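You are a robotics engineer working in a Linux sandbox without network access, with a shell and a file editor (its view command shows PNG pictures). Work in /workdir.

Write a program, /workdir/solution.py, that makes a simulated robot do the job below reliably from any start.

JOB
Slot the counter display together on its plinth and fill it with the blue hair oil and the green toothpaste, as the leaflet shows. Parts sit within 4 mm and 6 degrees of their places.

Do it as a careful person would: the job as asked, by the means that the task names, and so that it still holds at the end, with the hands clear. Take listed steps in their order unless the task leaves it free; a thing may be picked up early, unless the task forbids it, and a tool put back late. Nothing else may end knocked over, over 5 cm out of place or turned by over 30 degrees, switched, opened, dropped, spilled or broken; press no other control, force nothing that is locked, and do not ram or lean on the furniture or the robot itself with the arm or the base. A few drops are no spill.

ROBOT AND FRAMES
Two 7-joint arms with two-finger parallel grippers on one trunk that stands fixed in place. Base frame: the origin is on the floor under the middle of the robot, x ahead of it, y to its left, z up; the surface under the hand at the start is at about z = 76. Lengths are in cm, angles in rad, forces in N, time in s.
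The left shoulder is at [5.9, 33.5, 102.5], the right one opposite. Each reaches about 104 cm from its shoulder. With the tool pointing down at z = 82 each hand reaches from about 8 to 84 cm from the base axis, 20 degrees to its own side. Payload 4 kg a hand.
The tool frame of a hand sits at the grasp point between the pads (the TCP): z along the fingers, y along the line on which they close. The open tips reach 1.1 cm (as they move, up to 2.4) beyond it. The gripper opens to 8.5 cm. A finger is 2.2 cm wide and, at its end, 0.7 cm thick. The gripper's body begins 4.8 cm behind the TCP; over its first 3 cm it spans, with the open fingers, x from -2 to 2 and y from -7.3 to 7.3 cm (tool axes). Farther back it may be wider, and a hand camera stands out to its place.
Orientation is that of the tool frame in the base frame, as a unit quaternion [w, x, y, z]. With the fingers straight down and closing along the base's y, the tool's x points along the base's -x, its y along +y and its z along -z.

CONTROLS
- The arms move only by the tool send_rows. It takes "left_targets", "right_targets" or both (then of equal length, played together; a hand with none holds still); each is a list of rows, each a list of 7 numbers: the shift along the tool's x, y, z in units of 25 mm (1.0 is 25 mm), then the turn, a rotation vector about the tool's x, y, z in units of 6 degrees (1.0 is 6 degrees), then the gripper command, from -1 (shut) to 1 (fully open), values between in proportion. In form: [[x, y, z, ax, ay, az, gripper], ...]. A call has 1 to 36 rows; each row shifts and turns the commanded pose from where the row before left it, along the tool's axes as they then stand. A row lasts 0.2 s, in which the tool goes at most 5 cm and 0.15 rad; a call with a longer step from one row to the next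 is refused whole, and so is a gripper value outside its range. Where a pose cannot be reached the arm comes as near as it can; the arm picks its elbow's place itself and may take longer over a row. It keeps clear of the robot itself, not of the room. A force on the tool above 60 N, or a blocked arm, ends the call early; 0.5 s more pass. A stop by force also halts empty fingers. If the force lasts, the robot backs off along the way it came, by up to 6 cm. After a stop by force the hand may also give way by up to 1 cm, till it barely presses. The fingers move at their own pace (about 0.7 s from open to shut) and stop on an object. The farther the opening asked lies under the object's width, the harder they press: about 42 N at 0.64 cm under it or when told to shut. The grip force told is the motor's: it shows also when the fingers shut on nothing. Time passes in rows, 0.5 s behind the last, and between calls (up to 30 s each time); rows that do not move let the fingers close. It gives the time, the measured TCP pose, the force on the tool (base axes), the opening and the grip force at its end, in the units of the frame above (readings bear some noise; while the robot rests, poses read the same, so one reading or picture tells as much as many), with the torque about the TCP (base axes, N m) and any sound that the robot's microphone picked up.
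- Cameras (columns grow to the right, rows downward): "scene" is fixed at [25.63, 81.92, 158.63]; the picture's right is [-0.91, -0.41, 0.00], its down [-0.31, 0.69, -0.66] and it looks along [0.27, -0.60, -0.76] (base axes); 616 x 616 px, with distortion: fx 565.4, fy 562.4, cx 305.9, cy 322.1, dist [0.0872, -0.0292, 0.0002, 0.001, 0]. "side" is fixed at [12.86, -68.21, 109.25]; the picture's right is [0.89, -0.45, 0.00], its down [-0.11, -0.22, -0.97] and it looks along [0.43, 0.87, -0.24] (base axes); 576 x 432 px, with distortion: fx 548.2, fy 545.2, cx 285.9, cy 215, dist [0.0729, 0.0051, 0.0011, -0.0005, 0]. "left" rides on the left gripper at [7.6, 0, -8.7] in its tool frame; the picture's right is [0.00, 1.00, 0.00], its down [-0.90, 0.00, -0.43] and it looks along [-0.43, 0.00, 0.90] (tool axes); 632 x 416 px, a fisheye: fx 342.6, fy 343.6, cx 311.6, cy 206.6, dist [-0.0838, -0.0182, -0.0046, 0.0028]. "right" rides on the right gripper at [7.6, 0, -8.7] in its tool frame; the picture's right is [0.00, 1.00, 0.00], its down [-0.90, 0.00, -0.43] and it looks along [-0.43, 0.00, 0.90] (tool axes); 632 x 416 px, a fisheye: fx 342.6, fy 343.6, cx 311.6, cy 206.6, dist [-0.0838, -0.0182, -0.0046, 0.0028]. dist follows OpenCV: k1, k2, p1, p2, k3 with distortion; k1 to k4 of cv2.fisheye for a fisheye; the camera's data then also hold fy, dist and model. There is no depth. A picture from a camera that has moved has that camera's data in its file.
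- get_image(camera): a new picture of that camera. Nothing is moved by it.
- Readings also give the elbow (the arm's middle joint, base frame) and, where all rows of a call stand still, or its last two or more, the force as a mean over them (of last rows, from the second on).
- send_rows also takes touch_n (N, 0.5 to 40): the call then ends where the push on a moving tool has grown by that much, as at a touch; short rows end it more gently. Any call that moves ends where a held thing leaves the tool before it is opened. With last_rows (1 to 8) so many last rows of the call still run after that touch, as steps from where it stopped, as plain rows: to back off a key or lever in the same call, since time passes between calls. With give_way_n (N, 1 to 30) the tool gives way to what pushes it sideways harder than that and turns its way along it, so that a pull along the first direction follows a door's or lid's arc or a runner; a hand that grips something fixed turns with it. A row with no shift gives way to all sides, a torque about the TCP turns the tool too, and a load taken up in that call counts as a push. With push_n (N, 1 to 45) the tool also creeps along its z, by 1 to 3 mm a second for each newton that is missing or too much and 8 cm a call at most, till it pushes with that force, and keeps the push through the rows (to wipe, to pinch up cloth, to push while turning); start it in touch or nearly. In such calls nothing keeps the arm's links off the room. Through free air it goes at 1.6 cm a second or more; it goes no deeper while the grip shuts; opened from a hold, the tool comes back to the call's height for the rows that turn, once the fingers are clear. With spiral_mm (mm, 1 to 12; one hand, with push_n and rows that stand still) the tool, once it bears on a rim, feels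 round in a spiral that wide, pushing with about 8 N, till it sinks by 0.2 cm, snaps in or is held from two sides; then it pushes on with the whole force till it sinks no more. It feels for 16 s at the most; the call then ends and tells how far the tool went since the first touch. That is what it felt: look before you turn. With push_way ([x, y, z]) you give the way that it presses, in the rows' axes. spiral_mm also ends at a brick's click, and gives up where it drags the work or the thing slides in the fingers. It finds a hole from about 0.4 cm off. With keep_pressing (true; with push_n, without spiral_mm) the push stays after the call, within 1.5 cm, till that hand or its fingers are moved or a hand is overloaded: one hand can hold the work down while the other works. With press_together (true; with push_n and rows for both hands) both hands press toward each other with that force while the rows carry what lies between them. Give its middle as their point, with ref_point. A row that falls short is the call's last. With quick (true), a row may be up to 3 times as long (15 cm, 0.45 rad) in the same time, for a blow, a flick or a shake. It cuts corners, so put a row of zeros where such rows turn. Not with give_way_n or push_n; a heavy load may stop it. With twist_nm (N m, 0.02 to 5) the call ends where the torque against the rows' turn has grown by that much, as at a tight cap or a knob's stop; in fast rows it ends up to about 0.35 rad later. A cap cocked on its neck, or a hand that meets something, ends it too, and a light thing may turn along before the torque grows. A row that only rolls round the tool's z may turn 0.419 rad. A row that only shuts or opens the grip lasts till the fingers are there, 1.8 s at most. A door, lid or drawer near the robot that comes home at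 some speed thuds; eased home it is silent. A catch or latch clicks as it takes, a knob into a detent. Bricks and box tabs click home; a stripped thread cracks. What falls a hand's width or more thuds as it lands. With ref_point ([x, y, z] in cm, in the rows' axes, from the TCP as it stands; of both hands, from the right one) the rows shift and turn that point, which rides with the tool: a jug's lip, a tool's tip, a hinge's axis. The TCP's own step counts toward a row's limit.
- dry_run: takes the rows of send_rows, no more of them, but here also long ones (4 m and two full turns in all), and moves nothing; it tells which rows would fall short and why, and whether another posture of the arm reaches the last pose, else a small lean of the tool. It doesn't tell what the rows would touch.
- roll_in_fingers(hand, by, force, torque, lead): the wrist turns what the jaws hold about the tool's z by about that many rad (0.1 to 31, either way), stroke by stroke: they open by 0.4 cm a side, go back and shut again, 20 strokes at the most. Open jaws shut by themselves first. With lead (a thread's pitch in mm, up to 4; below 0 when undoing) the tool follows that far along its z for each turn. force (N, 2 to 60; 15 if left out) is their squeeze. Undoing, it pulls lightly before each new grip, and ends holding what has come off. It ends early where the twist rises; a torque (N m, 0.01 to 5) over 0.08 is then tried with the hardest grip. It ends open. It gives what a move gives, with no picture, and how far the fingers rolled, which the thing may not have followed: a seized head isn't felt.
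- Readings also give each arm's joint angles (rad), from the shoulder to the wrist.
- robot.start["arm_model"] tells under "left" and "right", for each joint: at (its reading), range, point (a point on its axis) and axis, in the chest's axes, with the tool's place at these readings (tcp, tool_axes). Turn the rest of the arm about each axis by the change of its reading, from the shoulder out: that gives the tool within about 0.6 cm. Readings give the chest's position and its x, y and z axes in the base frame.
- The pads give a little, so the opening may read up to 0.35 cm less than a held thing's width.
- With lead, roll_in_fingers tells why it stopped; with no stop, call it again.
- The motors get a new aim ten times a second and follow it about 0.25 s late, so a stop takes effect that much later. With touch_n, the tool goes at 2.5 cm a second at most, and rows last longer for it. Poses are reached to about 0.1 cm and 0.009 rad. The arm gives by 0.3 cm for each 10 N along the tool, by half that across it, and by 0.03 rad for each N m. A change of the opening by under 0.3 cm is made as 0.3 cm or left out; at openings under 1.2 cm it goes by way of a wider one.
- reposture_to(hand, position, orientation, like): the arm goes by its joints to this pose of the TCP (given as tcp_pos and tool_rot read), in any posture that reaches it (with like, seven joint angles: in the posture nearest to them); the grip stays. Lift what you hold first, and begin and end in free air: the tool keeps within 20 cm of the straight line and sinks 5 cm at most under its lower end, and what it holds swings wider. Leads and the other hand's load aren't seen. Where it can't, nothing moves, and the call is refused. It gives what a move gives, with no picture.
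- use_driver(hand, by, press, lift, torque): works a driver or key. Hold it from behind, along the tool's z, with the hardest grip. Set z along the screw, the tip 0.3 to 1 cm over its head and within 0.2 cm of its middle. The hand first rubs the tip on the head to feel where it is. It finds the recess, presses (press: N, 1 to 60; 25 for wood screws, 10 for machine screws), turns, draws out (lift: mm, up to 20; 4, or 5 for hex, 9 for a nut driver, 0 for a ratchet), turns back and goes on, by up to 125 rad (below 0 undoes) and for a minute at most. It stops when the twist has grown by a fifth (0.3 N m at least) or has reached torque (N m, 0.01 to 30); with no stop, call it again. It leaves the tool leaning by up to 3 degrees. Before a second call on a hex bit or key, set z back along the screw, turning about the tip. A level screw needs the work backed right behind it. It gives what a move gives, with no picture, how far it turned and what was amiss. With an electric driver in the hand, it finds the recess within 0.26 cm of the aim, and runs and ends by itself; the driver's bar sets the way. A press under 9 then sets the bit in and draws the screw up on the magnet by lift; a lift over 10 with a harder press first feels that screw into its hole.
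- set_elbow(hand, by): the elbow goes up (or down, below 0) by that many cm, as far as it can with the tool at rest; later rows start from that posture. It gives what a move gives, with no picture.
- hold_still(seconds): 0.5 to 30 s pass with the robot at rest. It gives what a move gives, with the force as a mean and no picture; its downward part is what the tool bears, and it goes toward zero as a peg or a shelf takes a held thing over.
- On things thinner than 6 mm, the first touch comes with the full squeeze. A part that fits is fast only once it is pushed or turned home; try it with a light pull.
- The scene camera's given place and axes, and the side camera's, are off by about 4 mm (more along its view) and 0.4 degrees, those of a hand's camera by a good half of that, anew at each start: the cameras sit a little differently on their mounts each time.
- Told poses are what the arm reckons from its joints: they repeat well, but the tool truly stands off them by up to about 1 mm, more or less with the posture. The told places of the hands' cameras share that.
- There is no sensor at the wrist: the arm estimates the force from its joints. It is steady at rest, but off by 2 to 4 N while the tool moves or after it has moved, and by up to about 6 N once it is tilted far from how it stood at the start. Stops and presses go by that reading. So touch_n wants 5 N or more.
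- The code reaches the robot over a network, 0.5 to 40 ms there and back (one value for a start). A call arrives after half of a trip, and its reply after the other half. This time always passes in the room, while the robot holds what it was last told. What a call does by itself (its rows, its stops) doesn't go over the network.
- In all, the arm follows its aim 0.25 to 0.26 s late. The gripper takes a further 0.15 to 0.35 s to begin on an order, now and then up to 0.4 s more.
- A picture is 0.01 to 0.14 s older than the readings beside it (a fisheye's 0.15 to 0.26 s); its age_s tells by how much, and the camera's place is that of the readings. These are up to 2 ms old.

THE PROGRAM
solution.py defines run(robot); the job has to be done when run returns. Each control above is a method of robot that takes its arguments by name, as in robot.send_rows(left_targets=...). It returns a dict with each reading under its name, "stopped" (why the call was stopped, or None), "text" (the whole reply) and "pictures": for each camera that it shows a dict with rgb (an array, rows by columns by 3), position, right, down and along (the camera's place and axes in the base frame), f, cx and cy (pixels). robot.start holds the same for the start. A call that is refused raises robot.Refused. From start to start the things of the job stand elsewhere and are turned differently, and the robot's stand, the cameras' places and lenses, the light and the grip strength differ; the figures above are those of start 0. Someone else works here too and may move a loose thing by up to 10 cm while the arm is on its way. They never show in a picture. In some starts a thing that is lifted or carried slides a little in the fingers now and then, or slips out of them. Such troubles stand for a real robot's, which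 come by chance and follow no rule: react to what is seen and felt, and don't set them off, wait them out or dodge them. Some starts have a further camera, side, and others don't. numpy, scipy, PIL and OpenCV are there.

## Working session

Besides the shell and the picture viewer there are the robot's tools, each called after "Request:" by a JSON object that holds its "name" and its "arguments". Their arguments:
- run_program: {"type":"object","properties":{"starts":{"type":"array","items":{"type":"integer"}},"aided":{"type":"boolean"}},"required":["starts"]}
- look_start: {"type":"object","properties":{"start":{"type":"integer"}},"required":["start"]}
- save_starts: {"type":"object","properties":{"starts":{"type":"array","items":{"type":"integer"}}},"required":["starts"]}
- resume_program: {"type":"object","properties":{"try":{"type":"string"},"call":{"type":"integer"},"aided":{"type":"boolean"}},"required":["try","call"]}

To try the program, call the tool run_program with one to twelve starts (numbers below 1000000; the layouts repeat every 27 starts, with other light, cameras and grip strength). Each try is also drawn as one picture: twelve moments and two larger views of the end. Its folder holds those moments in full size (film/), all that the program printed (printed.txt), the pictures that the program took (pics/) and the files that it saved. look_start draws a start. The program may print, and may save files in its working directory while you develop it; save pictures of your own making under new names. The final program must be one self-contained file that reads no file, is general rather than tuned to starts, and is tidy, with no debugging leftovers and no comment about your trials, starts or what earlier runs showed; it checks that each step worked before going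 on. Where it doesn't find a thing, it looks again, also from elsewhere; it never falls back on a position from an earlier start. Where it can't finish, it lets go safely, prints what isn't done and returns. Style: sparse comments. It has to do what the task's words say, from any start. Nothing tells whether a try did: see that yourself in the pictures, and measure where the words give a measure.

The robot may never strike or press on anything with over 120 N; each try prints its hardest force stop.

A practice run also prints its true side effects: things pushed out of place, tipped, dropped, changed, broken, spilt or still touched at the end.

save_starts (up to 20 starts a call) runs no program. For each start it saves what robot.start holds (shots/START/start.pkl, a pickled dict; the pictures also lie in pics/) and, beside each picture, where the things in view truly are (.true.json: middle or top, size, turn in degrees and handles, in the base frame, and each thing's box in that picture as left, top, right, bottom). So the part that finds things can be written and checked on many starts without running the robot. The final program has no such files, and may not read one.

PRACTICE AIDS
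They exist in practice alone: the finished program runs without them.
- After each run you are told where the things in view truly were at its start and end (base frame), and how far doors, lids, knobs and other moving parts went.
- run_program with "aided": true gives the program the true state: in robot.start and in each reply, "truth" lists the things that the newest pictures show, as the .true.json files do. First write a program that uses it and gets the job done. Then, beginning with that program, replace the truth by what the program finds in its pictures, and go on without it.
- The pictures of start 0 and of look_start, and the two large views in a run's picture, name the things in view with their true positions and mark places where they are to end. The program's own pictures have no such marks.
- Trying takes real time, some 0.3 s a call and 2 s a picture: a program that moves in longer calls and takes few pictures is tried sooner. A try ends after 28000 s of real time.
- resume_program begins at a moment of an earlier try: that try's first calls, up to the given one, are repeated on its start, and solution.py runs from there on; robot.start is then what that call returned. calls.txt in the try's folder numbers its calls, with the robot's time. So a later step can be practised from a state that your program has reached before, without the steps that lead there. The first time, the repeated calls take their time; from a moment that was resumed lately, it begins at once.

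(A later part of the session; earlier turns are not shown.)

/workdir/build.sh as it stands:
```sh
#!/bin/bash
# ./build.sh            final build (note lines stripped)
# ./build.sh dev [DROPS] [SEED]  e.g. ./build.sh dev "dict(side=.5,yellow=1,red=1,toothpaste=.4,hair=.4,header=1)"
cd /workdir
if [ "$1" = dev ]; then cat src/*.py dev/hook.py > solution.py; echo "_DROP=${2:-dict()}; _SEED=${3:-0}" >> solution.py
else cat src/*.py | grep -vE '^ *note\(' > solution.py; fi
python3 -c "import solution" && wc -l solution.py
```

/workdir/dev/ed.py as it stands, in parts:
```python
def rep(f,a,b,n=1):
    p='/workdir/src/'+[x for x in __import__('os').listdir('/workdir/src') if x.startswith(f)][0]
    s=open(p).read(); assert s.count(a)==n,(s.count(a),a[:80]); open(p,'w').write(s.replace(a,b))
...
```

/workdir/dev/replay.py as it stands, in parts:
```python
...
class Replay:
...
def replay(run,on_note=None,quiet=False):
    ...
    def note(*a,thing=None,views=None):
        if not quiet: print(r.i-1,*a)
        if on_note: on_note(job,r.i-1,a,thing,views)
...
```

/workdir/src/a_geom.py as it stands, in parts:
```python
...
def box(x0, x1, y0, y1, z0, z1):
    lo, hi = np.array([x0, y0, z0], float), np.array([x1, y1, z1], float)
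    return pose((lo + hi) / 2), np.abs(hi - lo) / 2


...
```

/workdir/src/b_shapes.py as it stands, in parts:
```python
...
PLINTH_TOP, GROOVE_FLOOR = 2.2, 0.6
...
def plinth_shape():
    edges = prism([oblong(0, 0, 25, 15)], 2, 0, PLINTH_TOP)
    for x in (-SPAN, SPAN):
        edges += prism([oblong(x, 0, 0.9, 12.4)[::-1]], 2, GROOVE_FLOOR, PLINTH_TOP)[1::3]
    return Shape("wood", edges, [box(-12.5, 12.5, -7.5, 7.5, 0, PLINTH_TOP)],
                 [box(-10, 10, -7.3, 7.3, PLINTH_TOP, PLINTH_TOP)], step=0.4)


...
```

```bash
cd /workdir && cat dev/hook.py dev/ed.py dev/common.py dev/replay.py dev/smoke.py; ls runs; cat tab.py
```

```text
# ======== development logging
import pickle as _pk, time as _tm, traceback as _tb
np.set_printoptions(precision=3, suppress=True, linewidth=250)
_TN={'display plinth':PLINTH,'blue side panel':PANEL,'red shelf':RED,'yellow shelf':YELLOW,'header card':HEADER,'blue hair oil bottle':BOTTLE,'green toothpaste carton':CARTON}
import re as _re
def _fmt(x):
    if isinstance(x,(float,np.floating)): return f'{x:.2f}'.replace('0.','.',int(abs(x)<1))
    if isinstance(x,np.ndarray) and x.shape==(6,): return '<'+' '.join(map(_fmt,x[:3]))+'|'+' '.join(f'{v/DEG:.1f}' for v in x[3:])+'>'
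    if isinstance(x,(list,tuple,np.ndarray)): return '['+' '.join(map(_fmt,x))+']'
    x=_re.sub('; the commanded pose now.*','',str(x))
    return _re.sub(r'stopped in row (\d+) \((\w+) hand\): the force on the tool changed by as much as was asked',r'touch@\1',x)
class _Spy:
    def __init__(s,r):
        s.r=r; s.start=r.start; s.Refused=r.Refused; s.calls=[('start',{},s.strip(r.start))]; s.truth=r.start.get('truth') or []; s.n=0; s.clock=0
        s.f=open('log.txt','w'); s.t0=_tm.time(); s.pics=0; s.first=list(s.truth); s.last=s.truth
    def strip(s,d):
        d=dict(d); d['pictures']={k:{a:b for a,b in v.items() if a!='rgb'} for k,v in d.get('pictures',{}).items()}; return d
    def log(s,*a):
        print(f'[{s.n} t{s.clock:.0f} p{s.pics}]',*map(_fmt,a),file=s.f,flush=True)
    def __getattr__(s,name):
        def call(**k):
            try: d=getattr(s.r,name)(**k)
            except s.r.Refused as e:
                s.log('REFUSED',name,str(e)[:200]); s.calls.append((name,k,None)); raise
            s.n+=1; s.pics+=name=='get_image'; s.clock=d.get('clock',s.clock); s.calls.append((name,k,s.strip(d)))
            if d.get('truth'): s.truth=d['truth']
            if d.get('stopped') and 'as was asked' not in d['stopped']: s.log('STOPPED',name,d['stopped'])
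            if name=='dry_run' and 'short' in d['text']: s.log('dry',d['text'][:170])
            for key in d:
                if 'sound' in key or 'heard' in key: s.log('SOUND',d[key])
            return d
        return call
_J=[None]
def _true(thing):
    tr=_J[0].robot.truth
    if isinstance(tr,dict): tr=tr['things']
    c=[t for t in tr if _TN.get(t['name']) is thing.shape]
    return min(c,key=lambda t:np.linalg.norm(t['centre']-thing.middle)) if c and thing.T is not None else None
def _vs(thing):
    t=_true(thing)
    if not t: return ''
    return f"| T {' '.join(map(str,t['centre']))} y{t['yaw']:.0f} t{t['tilt']} d{_fmt(thing.middle-t['centre'])} {(heading(thing.T[:3,0])/DEG-t['yaw']+90)%180-90:.1f}"+(f" myt{np.arccos(thing.T[2,2])/DEG:.0f}" if t['tilt']>6 else '')
def note(*a,thing=None,views=None):
    job=_J[0]; job.robot.log(*a,_vs(thing) if thing else ''); tb=job.table
    if a[0]=='calibrated':
        for t in (tb.plinth,tb.panels[0],tb.red,tb.header,tb.cartons[0]): job.robot.log('  ',t.name,_vs(t))
    if a[0]=='TROUBLE': print(f'{job.robot.n}:',str(a[1])[:90])
    if a[0] in ('loose','TROUBLE') and 'Replay' not in type(job.robot.r).__name__:
        _pk.dump(dict(T=[t.T for t in tb.scene],clutter=[(t.shape.boxes,t.T) for t in tb.clutter],placed={tb.scene.index(t):s for t,s in tb.placed.items()},
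            mounts={n:m.T for n,m in job.mounts.items()},thing=tb.scene.index(thing) if thing else None,spot=a[1] if a[0]=='loose' else None,
            views=[v.n for v in views or []],hold=job.hold and (job.hold.hand,tb.scene.index(job.hold.thing),job.hold.grasp.T)),open(f'state_{job.robot.n}.pkl','wb'))
        _pk.dump(job.robot.calls,open('calls.pkl','wb'))
    if 'Replay' in type(job.robot.r).__name__: job.robot.r.on_note(job,job.robot.n,a,thing,views)
_vi=View.__init__
def _view_init(s,*a): _vi(s,*a); s.n=(len(_J[0].robot.calls)-1 if _J[0] else 0,s.name)
View.__init__=_view_init
_ji=Job.__init__
def _job_init(s,robot):
    _ji(s,robot); _J[0]=s
    rng=np.random.default_rng(int(abs(robot.start['left_tcp_pos'][0])*1000+abs(robot.start['pictures']['left']['cx'])*10)+_SEED); follow=s.arms.follow
    todo={t for t in s.table.parts if rng.random()<_DROP.get(t.name.split()[0],0)}
    def dropping(hand,poses,**k):
        if s.hold and s.hold.hand==hand and s.hold.thing in todo and len(poses)>10 and not k:
            todo.discard(s.hold.thing); n=int(rng.integers(1,len(poses)-2)); follow(hand,poses[:n]); jaw=s.arms.jaw[hand]
            s.arms.jaw[hand]=s.hold.grasp.open; follow(hand,poses[n:n+4]); s.arms.grip(hand,jaw); s.arms.rest(); robot.log('FORCED DROP',s.hold.thing.name,n,len(poses)); return 'dropped'
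        return follow(hand,poses,**k)
    s.arms.follow=dropping
Job.__init__=_job_init
def _final():
    job=_J[0]; tb=job.table; p=_true(tb.plinth)
    if not p: return
    P=pose((*p['centre'][:2],TABLE),rot(p['yaw']*DEG*Z))
    if P[:3,0]@tb.plinth.T[:3,0]<0: P=P@HALF_TURN
    out=[]
    for t,slot in tb.placed.items():
        x,y,z={PANEL:(slot*SPAN,0,.6),YELLOW:(0,1.7,7.3),RED:(0,-3.4,5.3),CARTON:(slot*PITCH,1.7,2.2),BOTTLE:(slot*PITCH,-3.4,2.2),HEADER:(0,5.1,13.1)}[t.shape]
        q=_true(t); out.append((np.linalg.norm(apply(P,np.array([x,y,z])+t.shape.middle)-q['centre']),np.hypot((q['yaw']-p['yaw']+90)%180-90,q['tilt'])))
    job.robot.log('FINAL',out); print('placed',len(out),'worst',_fmt(np.max(out,0)) if out else '')
_run=run
def run(robot):
    spy=_Spy(robot)
    try:
        _run(spy); _final()
    except Exception:
        spy.log(_tb.format_exc()); print('CRASH',_tb.format_exc()[-200:])
    finally:
        spy.log('END real',_tm.time()-spy.t0,'cpu',_tm.process_time())
        if 'Replay' not in type(robot).__name__: _pk.dump(spy.calls,open('calls.pkl','wb'))
def rep(f,a,b,n=1):
    p='/workdir/src/'+[x for x in __import__('os').listdir('/workdir/src') if x.startswith(f)][0]
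    s=open(p).read(); assert s.count(a)==n,(s.count(a),a[:80]); open(p,'w').write(s.replace(a,b))
def between(f,a,b,new):
    p='/workdir/src/'+[x for x in __import__('os').listdir('/workdir/src') if x.startswith(f)][0]
    s=open(p).read(); assert s.count(a)==1,(s.count(a),a); i=s.index(a); j=s.index(b,i+1) if b else len(s); open(p,'w').write(s[:i]+new+s[j:])
import sys,glob,json,pickle
sys.path.insert(0,'/workdir/dev')
import camlib
from camlib import load,montage,truth
from PIL import Image
for _f in sorted(glob.glob(__import__('os').environ.get('SRC','/workdir/src')+'/*.py')): exec(compile(open(_f).read(),_f,'exec'))
def note(*a,**k): pass
NAMES={'display plinth':PLINTH,'blue side panel':PANEL,'red shelf':RED,'yellow shelf':YELLOW,'header card':HEADER,'blue hair oil bottle':BOTTLE,'green toothpaste carton':CARTON}
SN={PLINTH:'plinth',PANEL:'panel',RED:'red',YELLOW:'yellow',HEADER:'header',BOTTLE:'bottle',CARTON:'carton'}
def tpose(t): return pose([*t['centre'][:2],t['foot_top_z'][0]],rot(Z*t['yaw']*DEG))
np.set_printoptions(precision=3,suppress=True,linewidth=170)
def overlay(view,things,scene=None,k=2,crop=True):
    im=cv2.resize(np.asarray(view.data['rgb']),None,fx=k,fy=k,interpolation=cv2.INTER_CUBIC); allp=[]
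    for t in things:
        if t.T is None or t.shape.colour is None: continue
        l=Outline(view,t.shape,t.T,Boxes(b for o in (scene or things) if o is not t for b in o.boxes()),4)
        if l.count<8: continue
        l.match(1.0); allp.append(l.uv)
        for p,m,tr in zip(l.uv,l.miss,l.trust):
            cv2.circle(im,tuple(np.round(((p+.5)*k-.5)*16).astype(int)),12,(0,255,0) if abs(m)<1 and tr>.3 else (255,0,255),-1,cv2.LINE_AA,4)
    if crop and allp:
        p=np.vstack(allp)*k; a=np.maximum(p.min(0)-30,0).astype(int); b=(p.max(0)+30).astype(int); im=im[a[1]:b[1],a[0]:b[0]]
    return im[::-1,::-1] if view.name in HANDS else im
def row(ims,f='/tmp/o.png'):
    h=max(i.shape[0] for i in ims)
    Image.fromarray(np.hstack([np.pad(i,((0,h-i.shape[0]),(0,4),(0,0))) for i in ims])).save(f)
exec(open('/workdir/dev/common.py').read())
import os
class Done(Exception): pass
def loadcalls(run):
    run,_,st=str(run).partition('_')
    run=glob.glob(f'/workdir/runs/{int(run):03d}_start'+(st or '*'))[0]
    calls=pickle.load(open(run+'/calls.pkl','rb'))
    fs=sorted(glob.glob(run+'/pics/*.png'),key=lambda f:int(os.path.basename(f).split('_')[0]))
    by={}
    for f in fs: by.setdefault(os.path.basename(f)[:-4].split('_')[1],[]).append(f)
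    for name,k,d in calls:
        for cam,p in (d or {}).get('pictures',{}).items():
            p['file']=by[cam].pop(0); p['rgb']=np.array(Image.open(p['file']).convert('RGB'))
    return calls
class Replay:
    class Refused(Exception): pass
    def __init__(s,run,on_note=None):
        s.calls=loadcalls(run); s.start=s.calls[0][2]; s.i=1; s.on_note=on_note or (lambda *a:None)
    def __getattr__(s,name):
        def call(**k):
            while s.i<len(s.calls) and s.calls[s.i][0]=='dry_run' and name!='dry_run': s.i+=1
            if s.i>=len(s.calls): raise Done('end')
            n,kk,d=s.calls[s.i]
            if n!=name:
                if name=='dry_run': return {'text':'ok'}
                raise Done(f'diverged at {s.i}: {name} vs {n}')
            s.i+=1
            if d is None: raise s.Refused()
            return d
        return call
def replay(run,on_note=None,quiet=False):
    r=Replay(run); job=Job(r)
    def note(*a,thing=None,views=None):
        if not quiet: print(r.i-1,*a)
        if on_note: on_note(job,r.i-1,a,thing,views)
    job.note=note
    try: job.work()
    except (Done,Trouble) as e: print('->',repr(e))
    return job
def allviews(run,job,lo=0,hi=1e9):
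    out={}
    for i,(n,k,d) in enumerate(loadcalls(run)):
        if d and 'left_tcp_pos' in d: now=d
        if lo<=i<=hi:
            for cam,p in (d or {}).get('pictures',{}).items(): out[i if i else cam]=View(cam,p,job.mounts[cam],now)
    return out
import sys,os
exec(open('/workdir/dev/replay.py').read())
sys.path.insert(0,'/workdir'); os.makedirs('/tmp/smoke',exist_ok=True); os.chdir('/tmp/smoke')
import solution
solution.run(Replay(sys.argv[1]))
002_start1
004_start0
005_start0
006_start0
007_start0
008_start0
008_start1
008_start2
008_start3
009_start0
009_start1
009_start2
009_start3
import json,pickle,glob,os
import numpy as np
for s in range(27):
    d=pickle.load(open(f'shots/{s}/start.pkl','rb'))
    th={}
    for f in glob.glob(f'shots/{s}/pics/*.true.json'):
        for t in json.load(open(f))['things']:
            th[(t['name'],tuple(t['centre']))]=t
    th=list(th.values())
    def g(n): return [t for t in th if t['name']==n]
    o=f'{s:2d} '
    for n,a in (('display plinth','P'),('blue side panel','S'),('red shelf','R'),('yellow shelf','Y'),('header card','H')):
        for t in g(n): o+=f"{a}({t['centre'][0]:.0f},{t['centre'][1]:.0f},{t['yaw']:.0f}) "
    for n,a in (('blue hair oil bottle','B'),('green toothpaste carton','G')):
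        c=np.mean([t['centre'] for t in g(n)],0); o+=f"{a}{len(g(n))}({c[0]:.0f},{c[1]:.0f},{g(n)[0]['yaw']:.0f}) "
    print(o, g('display plinth')[0]['foot_top_z'], list(d['pictures']), set(t['name'] for t in th)-{'display plinth','blue side panel','red shelf','yellow shelf','header card','blue hair oil bottle','green toothpaste carton'})
    print('     ',set((t['name'][:8],tuple(t['size'])) for t in th) if s<3 else '', d['pictures']['scene']['position'], d['pictures']['left']['f'],d['pictures']['left']['rgb'].shape, d['pictures']['scene']['rgb'].shape)
```

View /workdir/start0/pics/000_scene.png

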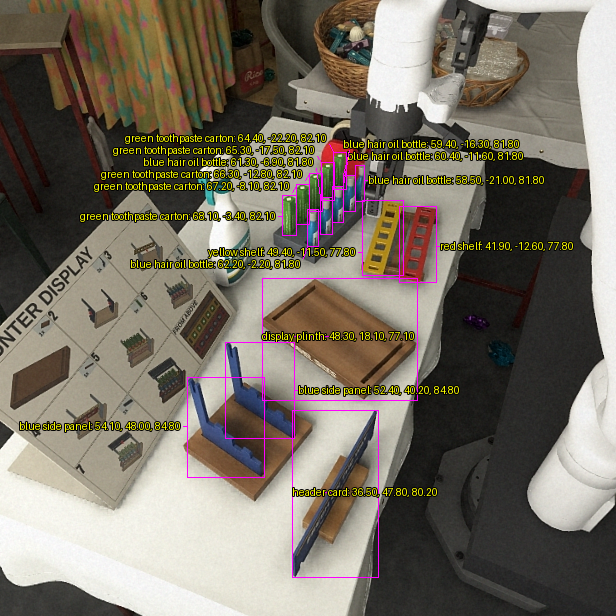

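```bash
cd /workdir && python3 - <<'E'
exec(open('dev/ed.py').read())
rep('b','[box(-10, 10, -7.3, 7.3, PLINTH_TOP, PLINTH_TOP)], step=0.4)','{"wood": [box(-10, 10, -7.3, 7.3, PLINTH_TOP, PLINTH_TOP)]}, step=0.4)')
s=open('dev/replay.py').read()
s=s.replace("""    def note(*a,thing=None,views=None):
        if not quiet: print(r.i-1,*a)
        if on_note: on_note(job,r.i-1,a,thing,views)
    job.note=note
""","""    def _note(*a,thing=None,views=None):
        if not quiet: print(r.i-1,*a)
        if on_note: on_note(job,r.i-1,a,thing,views)
    globals()['note']=_note
""")
open('dev/replay.py','w').write(s)
E
time ./build.sh dev && time python3 dev/smoke.py 9_1; cat /tmp/smoke/log.txt | cut -c1-250 | head -70
```

```text
1732 solution.py
CRASH   File "/workdir/solution.py", line 1665, in call
    try: d=getattr(s.r,name)(**k)
           ~~~~~~~~~~~~~~~~~^^^^^
  File "<string>", line 26, in call
Done: diverged at 69: send_rows vs hold_still

[8 t9 p2] kit plinth [.81 .40] 
[8 t9 p2] kit shelves [.94 .65] 
[8 t9 p2] kit side panels [.93 .43] 
[8 t9 p2] kit goods [.87 .59] 
[8 t9 p2] kit header card [.97 .30] 
[8 t9 p2] clutter teal [80.25 11.25] [3.50 2.50] 90.00 
[8 t9 p2] clutter red [67.50 -33.00] [8.00 16.00] 90.00 
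[45 t77 p10] calibrated 38 [.89 .90 .92 .81 .98] 
[45 t77 p10]    plinth | T 50.8 20.7 77.1 y40 t0 d[.14 .12 -.04] -0.1
[45 t77 p10]    side panel | T 57.4 50.3 84.8 y-97 t0 d[.09 .17 .04] 0.2
[45 t77 p10]    red shelf | T 46.8 -9.0 77.8 y-83 t0 d[.08 .01 .03] 0.2
[45 t77 p10]    header card | T 40.3 48.4 80.2 y-86 t0 d[.12 .25 .08] -0.1
[45 t77 p10]    toothpaste carton | T 69.1 -1.0 82.1 y-86 t0 d[.14 .01 .04] -0.3
[45 t77 p10] clutter teal [80.50 11.75] [4.50 3.00] 90.00 
[45 t77 p10] clutter red [66.78 -31.99] [14.84 9.65] 23.20 
[46 t77 p10] plan side panel left 1 2.33 [.00 .80 5.30] [.00 .41 -.91] 337.99 True 
[52 t99 p11] confirm side panels 3 <-.15 .00 .03|0.1 -0.0 -0.2> .93 226.06 
[52 t99 p11] confirm side panel 1 <.01 -.00 .00|-0.0 -0.0 -0.1> .89 142.55 
[56 t104 p11] before grip None <-.01 -.00 .06|-0.2 0.2 -0.1> | T 56.4 42.4 84.8 y-97 t0 d[-.01 .13 .07] -0.1
[58 t107 p11] gripped .61 38.90 [-1.60 -1.90 1.70] | T 56.4 42.4 84.8 y-97 t0 d[-.01 .13 .07] -0.1
[65 t122 p11] watch .46 
[68 t123 p13] confirm plinth 1 <-.09 -.05 .03|-0.0 0.1 0.0> .85 243.60 
[68 t123 p13] load <-.04 .09 -.04|-0.1 0.0 -0.1> .89 230.98 [.66 .66 .70] | T 42.6 13.8 88.9 y-140 t0 d[.08 .13 .01] -0.2
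[69 t124 p13] Traceback (most recent call last):
  File "/workdir/solution.py", line 1726, in run
    _run(spy); _final()
    ~~~~^^^^^
  File "/workdir/solution.py", line 1637, in run
    job.work()
    ~~~~~~~~^^
  File "/workdir/solution.py", line 1611, in work
    self.deliver()
    ~~~~~~~~~~~~^^
  File "/workdir/solution.py", line 1569, in deliver
    return self.insert(slot, put.flip)
           ~~~~~~~~~~~^^^^^^^^^^^^^^^^
  File "/workdir/solution.py", line 1503, in insert
    arms.line(hand, level, 0.5, touch_n=10)
    ~~~~~~~~~^^^^^^^^^^^^^^^^^^^^^^^^^^^^^^
  File "/workdir/solution.py", line 796, in line
    return self.follow(hand, glide(self.aim[hand], T, step=step), **options)
           ~~~~~~~~~~~^^^^^^^^^^^^^^^^^^^^^^^^^^^^^^^^^^^^^^^^^^^^^^^^^^^^^^
  File "/workdir/solution.py", line 1709, in dropping
    return follow(hand,poses,**k)
  File "/workdir/solution.py", line 785, in follow
    self.now = self.robot.send_rows(**self.rows(hand, poses[i:i + 36]), **options)
               ~~~~~~~~~~~~~~~~~~~~^^^^^^^^^^^^^^^^^^^^^^^^^^^^^^^^^^^^^^^^^^^^^^^
  File "/workdir/solution.py", line 1665, in call
    try: d=getattr(s.r,name)(**k)
           ~~~~~~~~~~~~~~~~~^^^^^
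  File "<string>", line 26, in call
Done: diverged at 69: send_rows vs hold_still

[69 t124 p13] END real 46.43 cpu 57.46
real	0m1.611s
user	0m1.575s
sys	0m0.093s

real	0m50.395s
user	0m55.634s
sys	0m2.486s
```

Request:
{"name": "run_program", "arguments": {"starts": [0,2,3,5], "aided": true}}

```text
start 0: the program ran to its end; ended at 1717 s after 812 calls; force stops 0; side effects: none; picture: runs/010_start0/film.png
truly, at the start (base frame, cm): display plinth middle [48.3, 18.1, 77.1], turned 161.0 degrees; blue side panel middle [54.1, 48.0, 84.8], turned -102.0 degrees; blue side panel middle [52.4, 40.2, 84.8], turned -102.0 degrees; red shelf middle [41.9, -12.6, 77.8], turned -82.0 degrees; yellow shelf middle [49.4, -11.5, 77.8], turned -82.0 degrees; header card middle [36.5, 47.8, 80.2], turned -96.0 degrees; blue hair oil bottle middle [62.2, -2.2, 81.8], turned -101.0 degrees; green toothpaste carton middle [68.1, -3.4, 82.1], turned -101.0 degrees; blue hair oil bottle middle [61.3, -6.9, 81.8], turned -101.0 degrees; green toothpaste carton middle [67.2, -8.1, 82.1], turned -101.0 degrees; blue hair oil bottle middle [60.4, -11.6, 81.8], turned -101.0 degrees; green toothpaste carton middle [66.3, -12.8, 82.1], turned -101.0 degrees; blue hair oil bottle middle [59.4, -16.3, 81.8], turned -101.0 degrees; green toothpaste carton middle [65.3, -17.5, 82.1], turned -101.0 degrees; blue hair oil bottle middle [58.5, -21.0, 81.8], turned -101.0 degrees; green toothpaste carton middle [64.4, -22.2, 82.1], turned -101.0 degrees
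truly, at the end (base frame, cm): display plinth middle [48.3, 18.1, 77.1], turned 161.0 degrees; blue side panel middle [58.6, 14.7, 84.8], turned -19.0 degrees; blue side panel middle [38.1, 21.6, 84.8], turned -19.0 degrees; red shelf middle [47.2, 15.0, 81.4], turned -19.0 degrees; yellow shelf middle [48.9, 19.9, 83.4], turned -19.0 degrees; header card middle [36.5, 47.8, 80.2], turned -96.0 degrees; blue hair oil bottle middle [54.4, 12.6, 83.4], turned -19.0 degrees; green toothpaste carton middle [56.0, 17.5, 83.7], turned -19.0 degrees; blue hair oil bottle middle [61.3, -6.9, 81.8], turned -101.0 degrees; green toothpaste carton middle [52.5, 18.7, 83.7], turned 161.0 degrees; blue hair oil bottle middle [60.4, -11.6, 81.8], turned -101.0 degrees; green toothpaste carton middle [48.9, 19.9, 83.7], turned 161.0 degrees; blue hair oil bottle middle [59.4, -16.3, 81.8], turned -101.0 degrees; green toothpaste carton middle [45.3, 21.2, 83.7], turned -19.0 degrees; blue hair oil bottle middle [58.5, -21.0, 81.8], turned -101.0 degrees; green toothpaste carton middle [41.6, 22.4, 83.7], turned -18.0 degrees
185: lost sight of the red shelf in the fingers
470: the hair oil bottle did not stay in its place
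504: could not find the hair oil bottle
538: could not find the hair oil bottle
572: could not find the hair oil bottle
606: could not find the hair oil bottle
640: could not find the hair oil bottle
674: could not find the hair oil bottle
708: could not find the hair oil bottle
742: could not find the hair oil bottle
776: could not find the hair oil bottle
810: could not find the hair oil bottle
Stopped: too many setbacks. Not in place: hair oil bottle, hair oil bottle, hair oil bottle, hair oil bottle, hair oil bottle, header card.
placed 9 worst [.27 1.00]

start 2: the program ran to its end; ended at 844 s after 570 calls; force stops 0; side effects: none; picture: runs/010_start2/film.png
truly, at the start (base frame, cm): display plinth middle [49.7, 9.9, 77.1], turned 77.0 degrees; blue side panel middle [51.1, 43.8, 84.8], turned -91.0 degrees; blue side panel middle [50.9, 35.8, 84.8], turned -91.0 degrees; red shelf middle [41.4, -21.5, 77.8], turned -87.0 degrees; yellow shelf middle [49.0, -21.1, 77.8], turned -87.0 degrees; header card middle [36.7, 40.2, 80.2], turned -94.0 degrees; blue hair oil bottle middle [57.4, -11.8, 81.8], turned -85.0 degrees; green toothpaste carton middle [63.3, -11.2, 82.1], turned -85.0 degrees; blue hair oil bottle middle [57.8, -16.5, 81.8], turned -85.0 degrees; green toothpaste carton middle [63.8, -16.0, 82.1], turned -85.0 degrees; blue hair oil bottle middle [58.3, -21.3, 81.8], turned -85.0 degrees; green toothpaste carton middle [64.2, -20.8, 82.1], turned -85.0 degrees; blue hair oil bottle middle [58.7, -26.1, 81.8], turned -85.0 degrees; green toothpaste carton middle [64.7, -25.5, 82.1], turned -85.0 degrees; blue hair oil bottle middle [59.2, -30.9, 81.8], turned -85.0 degrees; green toothpaste carton middle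 [65.1, -30.3, 82.1], turned -85.0 degrees
truly, at the end (base frame, cm): display plinth middle [49.7, 9.9, 77.1], turned 77.0 degrees; blue side panel middle [52.1, 20.4, 84.8], turned -103.0 degrees; blue side panel middle [47.1, -0.7, 84.8], turned -103.0 degrees; red shelf middle [46.4, 10.6, 81.4], turned -103.0 degrees; yellow shelf middle [51.3, 9.5, 83.4], turned -104.0 degrees; header card middle [54.5, 8.6, 92.8], turned -103.0 degrees; blue hair oil bottle middle [48.3, 18.0, 83.4], turned -103.0 degrees; green toothpaste carton middle [53.2, 16.8, 83.7], turned -104.0 degrees; blue hair oil bottle middle [47.4, 14.3, 83.4], turned -103.0 degrees; green toothpaste carton middle [52.2, 13.1, 83.7], turned -104.0 degrees; blue hair oil bottle middle [46.5, 10.5, 83.4], turned -104.0 degrees; green toothpaste carton middle [51.2, 9.5, 83.7], turned -104.0 degrees; blue hair oil bottle middle [45.5, 6.8, 83.4], turned -103.0 degrees; green toothpaste carton middle [50.4, 6.0, 83.7], turned -104.0 degrees; blue hair oil bottle middle [44.5, 3.2, 83.4], turned -104.0 degrees; green toothpaste carton middle [49.5, 2.2, 83.7], turned -104.0 degrees
placed 15 worst [.23 1.00]

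start 3: the program ran to its end; ended at 1023 s after 675 calls; force stops 0; side effects: none; picture: runs/010_start3/film.png
truly, at the start (base frame, cm): display plinth middle [48.0, 20.2, 77.1], turned -83.0 degrees; blue side panel middle [48.9, 49.7, 84.8], turned -106.0 degrees; blue side panel middle [46.7, 42.0, 84.8], turned -106.0 degrees; red shelf middle [39.2, -12.4, 77.8], turned -90.0 degrees; yellow shelf middle [46.8, -12.5, 77.8], turned -90.0 degrees; header card middle [32.3, 42.5, 80.2], turned -73.0 degrees; blue hair oil bottle middle [56.9, -1.8, 81.8], turned -91.0 degrees; green toothpaste carton middle [62.9, -1.8, 82.1], turned -91.0 degrees; blue hair oil bottle middle [56.8, -6.6, 81.8], turned -91.0 degrees; green toothpaste carton middle [62.8, -6.6, 82.1], turned -91.0 degrees; blue hair oil bottle middle [56.8, -11.4, 81.8], turned -91.0 degrees; green toothpaste carton middle [62.8, -11.4, 82.1], turned -91.0 degrees; blue hair oil bottle middle [56.7, -16.2, 81.8], turned -91.0 degrees; green toothpaste carton middle [62.7, -16.2, 82.1], turned -91.0 degrees; blue hair oil bottle middle [56.7, -21.0, 81.8], turned -91.0 degrees; green toothpaste carton middle [62.7, -21.0, 82.1], turned -91.0 degrees
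truly, at the end (base frame, cm): display plinth middle [48.0, 20.2, 77.1], turned -83.0 degrees; blue side panel middle [46.8, 30.9, 84.8], turned -83.0 degrees; blue side panel middle [49.3, 9.5, 84.8], turned -83.0 degrees; red shelf middle [44.7, 19.8, 81.4], turned -83.0 degrees; yellow shelf middle [49.7, 20.3, 83.4], turned -83.0 degrees; header card middle [53.1, 20.8, 92.8], turned -83.0 degrees; blue hair oil bottle middle [43.9, 27.3, 83.4], turned -84.0 degrees; green toothpaste carton middle [48.8, 27.8, 83.7], turned -84.0 degrees; blue hair oil bottle middle [44.3, 23.5, 83.4], turned -84.0 degrees; green toothpaste carton middle [49.2, 24.1, 83.7], turned -84.0 degrees; blue hair oil bottle middle [44.7, 19.9, 83.4], turned -84.0 degrees; green toothpaste carton middle [49.7, 20.3, 83.7], turned -83.0 degrees; blue hair oil bottle middle [45.3, 16.0, 83.4], turned -84.0 degrees; green toothpaste carton middle [50.1, 16.5, 83.7], turned -84.0 degrees; blue hair oil bottle middle [45.7, 12.3, 83.4], turned -84.0 degrees; green toothpaste carton middle [50.7, 12.8, 83.7], turned -83.0 degrees
345: the toothpaste carton slipped out of the fingers
placed 15 worst [.22 180.00]

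start 5: the program ran to its end; ended at 763 s after 645 calls; force stops 0; side effects: none; picture: runs/010_start5/film.png
truly, at the start (base frame, cm): display plinth middle [58.0, 27.3, 77.1], turned -103.0 degrees; blue side panel middle [59.8, 59.2, 84.8], turned -118.0 degrees; blue side panel middle [56.0, 52.2, 84.8], turned -118.0 degrees; red shelf middle [50.7, -6.5, 77.8], turned -95.0 degrees; yellow shelf middle [58.3, -7.2, 77.8], turned -95.0 degrees; header card middle [43.3, 54.2, 80.2], turned -85.0 degrees; blue hair oil bottle middle [68.0, 4.0, 81.8], turned -94.0 degrees; green toothpaste carton middle [74.0, 3.6, 82.1], turned -94.0 degrees; blue hair oil bottle middle [67.7, -0.8, 81.8], turned -94.0 degrees; green toothpaste carton middle [73.7, -1.2, 82.1], turned -94.0 degrees; blue hair oil bottle middle [67.3, -5.6, 81.8], turned -94.0 degrees; green toothpaste carton middle [73.3, -6.0, 82.1], turned -94.0 degrees; blue hair oil bottle middle [67.0, -10.3, 81.8], turned -94.0 degrees; green toothpaste carton middle [73.0, -10.8, 82.1], turned -94.0 degrees; blue hair oil bottle middle [66.6, -15.1, 81.8], turned -94.0 degrees; green toothpaste carton middle [72.6, -15.6, 82.1], turned -94.0 degrees
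truly, at the end (base frame, cm): display plinth middle [58.0, 27.3, 77.1], turned -103.0 degrees; blue side panel middle [60.4, 37.8, 84.8], turned -103.0 degrees; blue side panel middle [55.4, 16.8, 84.8], turned -103.0 degrees; red shelf middle [54.6, 28.1, 81.4], turned -103.0 degrees; yellow shelf middle [59.5, 27.0, 83.4], turned -103.0 degrees; header card middle [43.3, 54.2, 80.2], turned -85.0 degrees; blue hair oil bottle middle [56.3, 35.4, 83.4], turned 77.0 degrees; green toothpaste carton middle [61.3, 34.4, 83.7], turned -103.0 degrees; blue hair oil bottle middle [55.4, 31.7, 83.4], turned 77.0 degrees; green toothpaste carton middle [60.4, 30.6, 83.7], turned -103.0 degrees; blue hair oil bottle middle [67.4, -5.5, 81.8], turned -94.0 degrees; green toothpaste carton middle [59.5, 26.9, 83.7], turned -103.0 degrees; blue hair oil bottle middle [67.0, -10.3, 81.8], turned -94.0 degrees; green toothpaste carton middle [58.7, 23.3, 83.7], turned -103.0 degrees; blue hair oil bottle middle [66.6, -15.1, 81.8], turned -94.0 degrees; green toothpaste carton middle [57.7, 19.6, 83.7], turned -103.0 degrees
485: the left hand did not get to the display
502: the left hand did not get to the display
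519: the left hand did not get to the display
536: the left hand did not get to the display
553: the left hand did not get to the display
570: the left hand did not get to the display
587: the left hand did not get to the display
604: the left hand did not get to the display
621: the left hand did not get to the display
638: the left hand did not get to the display
Stopped: too many setbacks. Not in place: hair oil bottle, hair oil bottle, hair oil bottle, header card.
placed 11 worst [.26 1.00]
```

```bash
cd /workdir && sed -n '/^\[17[0-9]/,/^\[23[0-9]/p' runs/010_start0/log.txt | cut -c1-220; echo ......; sed -n '/^\[44[0-9]/,/^\[51[0-9]/p' runs/010_start0/log.txt | cut -c1-220; tail -2 runs/010_start*/log.txt | cut -c1-200
```

```text
[171 t266 p38] before grip None <.01 .04 .06|-0.2 -0.0 -0.2> | T 41.9 -12.6 77.8 y-82 t0 d[-.09 .07 .20] 0.1
[173 t268 p38] gripped 1.18 23.40 [1.40 .70 1.40] | T 41.7 -12.6 77.9 y-82 t0 d[.11 .07 .10] 0.1
[179 t275 p39] confirm plinth 4 <-.06 .10 -.12|-0.1 0.1 0.1> .88 249.94 
[179 t275 p39] load <.05 .02 .05|-1.2 -2.9 -0.0> .48 157.13 [.49 .20 .23] | T 47.0 13.8 85.0 y-19 t12 d[-.04 .00 .76] 0.5 myt3
[182 t284 p39] watch .53 
[185 t285 p41] confirm plinth 4 <-.00 -.00 -.01|-0.1 0.0 0.0> .84 576.05 
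[185 t285 p41] load <-.00 .04 .99|-1.7 -0.2 -0.1> .39 431.54 [.45 .44 .45] | T 47.0 13.8 85.0 y-19 t12 d[-.09 .00 -.19] 0.5 myt2
[185 t285 p41] load wide <-.02 .04 .98|-1.7 -0.2 -0.1> .39 431.51 [.46 .43 .45] | T 47.0 13.8 85.0 y-19 t12 d[-.10 .01 -.18] 0.5 myt2
[185 t285 p41] TROUBLE lost sight of the red shelf in the fingers 
[206 t330 p45] spot [43.50 -23.00 78.00] 
[210 t338 p46] spot [43.50 -23.00 78.00] 
[210 t338 p46] loose [43.50 -23.00 78.00] [.66 .61] [.87 .84] | T 41.8 -12.6 77.8 y-82 t0 d[.03 -.05 .10] -0.3
[220 t362 p48] confirm plinth 4 <.03 -.01 .06|-0.1 -0.3 -0.2> .76 2489.45 
[220 t362 p48] confirm yellow shelf 1 <.03 -.00 -.00|-0.7 -0.0 0.0> .75 1050.90 
[221 t362 p48] plan red shelf left 0 .21 [.00 1.66 .25] [.00 .00 -1.00] 151.67 True 
[226 t369 p49] confirm shelves 2 <-.10 .06 .01|0.1 0.0 -0.1> .81 323.27 
[226 t369 p49] confirm red shelf 1 <.00 -.00 -.00|0.0 0.3 0.0> .81 323.33 
[230 t374 p49] before grip None <-.00 .03 .03|-0.3 0.2 -0.1> | T 41.8 -12.6 77.8 y-82 t0 d[-.07 .02 .11] -0.4
......
[440 t659 p84] plan hair oil bottle left 2 .41 [.00 .00 9.60] [-.00 .14 -.99] 22.70 True 
[446 t670 p85] confirm goods 6 <-.10 .18 .05|-0.0 0.1 0.2> .73 312.32 
[446 t670 p85] confirm hair oil bottle 1 <-.02 .00 .00|-0.1 0.3 0.1> .72 64.45 
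[450 t675 p85] before grip None <.07 .01 .05|0.1 0.1 0.2> | T 62.2 -2.2 81.8 y-101 t0 d[-.10 .13 .22] 0.1
[452 t678 p85] gripped 1.48 41.60 [1.40 .40 1.00] | T 62.2 -2.2 81.9 y-101 t0 d[-.10 .13 .12] 0.1
[458 t686 p86] confirm plinth 10 <-.21 -.02 .03|-0.0 -0.1 0.2> .69 854.65 
[458 t686 p86] load <-.03 .07 -.00|0.3 -0.2 0.0> .86 56.17 [.92 .89 .93] | T 54.4 12.7 89.7 y-19 t1 d[-.10 -.09 .24] -0.1
[458 t686 p86] bearers [[<-.05 -.05 .00|0.1 0.0 0.1> .83]] 
[462 t690 p87] confirm plinth 10 <-.01 -.04 .04|-0.0 -0.1 -0.2> .74 836.29 
[462 t690 p87] load <.03 .03 .02|-0.0 -0.1 -0.1> .83 57.18 [.89 .85 .95] | T 54.4 12.7 87.5 y-18 t0 d[-.18 -.04 .16] -0.4
[462 t690 p87] bearers [[<-.03 .01 .00|0.0 -0.0 0.1> .74]] 
[463 t691 p87] entry 0 <.03 -.01 3.90|-0.0 0.0 -0.2> [.20 .20 -.10] | T 54.4 12.6 87.1 y-19 t0 d[-.13 -.02 .22] 0.2
[464 t696 p87] down touch@20 .21 [.60 1.60 1.60] | T 54.4 12.6 83.5 y-19 t0 d[-.17 -.01 .13] 0.2
[466 t697 p88] confirm plinth 10 <-.01 .03 .00|-0.0 0.1 0.1> .77 768.49 
[466 t697 p88] load <-.01 -.01 -.02|-0.1 0.1 0.0> .66 45.27 [.90 .93 .83] | T 54.4 12.6 83.5 y-19 t0 d[-.17 -.01 .16] 0.2
[466 t697 p88] bearers [[<-.01 -.01 -.00|0.1 -0.0 -0.0> .86]] 
[466 t697 p88] seated? <-.03 -.07 .24|-0.2 0.2 -0.2> 
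[470 t702 p89] confirm hair oil bottle 1 <.04 .08 .01|-0.1 0.0 -0.0> .45 67.31 
[470 t702 p89] TROUBLE the hair oil bottle did not stay in its place 
[483 t718 p93] spot [54.50 12.50 84.50] 
[487 t729 p94] spot [54.50 13.00 84.50] 
[487 t729 p94] loose [54.50 13.00 84.50] [.49 .48 .47] [.27 .26 .25 .23 .32 .23 .26 .25 .23 .24 .24 .27] | T 54.4 12.6 83.4 y-19 t0 d[-.82 .68 1.22] -61.6
[494 t752 p95] spot [54.50 13.00 84.50] 
[494 t752 p95] loose [54.50 13.00 84.50] [.52 .51 .50] [.25 .24 .23 .22 .24 .21 .22 .23 .32 .31 .29 .27] | T 54.4 12.6 83.4 y-19 t0 d[-1.15 .23 1.34] 39.4
[498 t767 p96] spot [54.50 13.00 84.00] 
[498 t767 p96] loose [54.50 13.00 84.00] [.51 .51 .51] [.22 .22 .22 .19 .23 .22 .22 .20 .40 .36 .39 .42] | T 54.4 12.6 83.4 y-19 t0 d[-.38 .01 .87] 11.1
[504 t792 p97] spot [54.50 12.50 84.50] 
[504 t792 p97] loose [54.50 12.50 84.50] [.53 .52 .52] [.36 .36 .32 .37 .19 .21 .18 .18 .36 .37 .32 .36] | T 54.4 12.6 83.4 y-19 t0 d[-.00 -.05 .93] -14.0
[504 t792 p97] TROUBLE could not find the hair oil bottle 
[517 t823 p101] spot [54.50 12.50 84.50] tail: option used in invalid context -- 2
```

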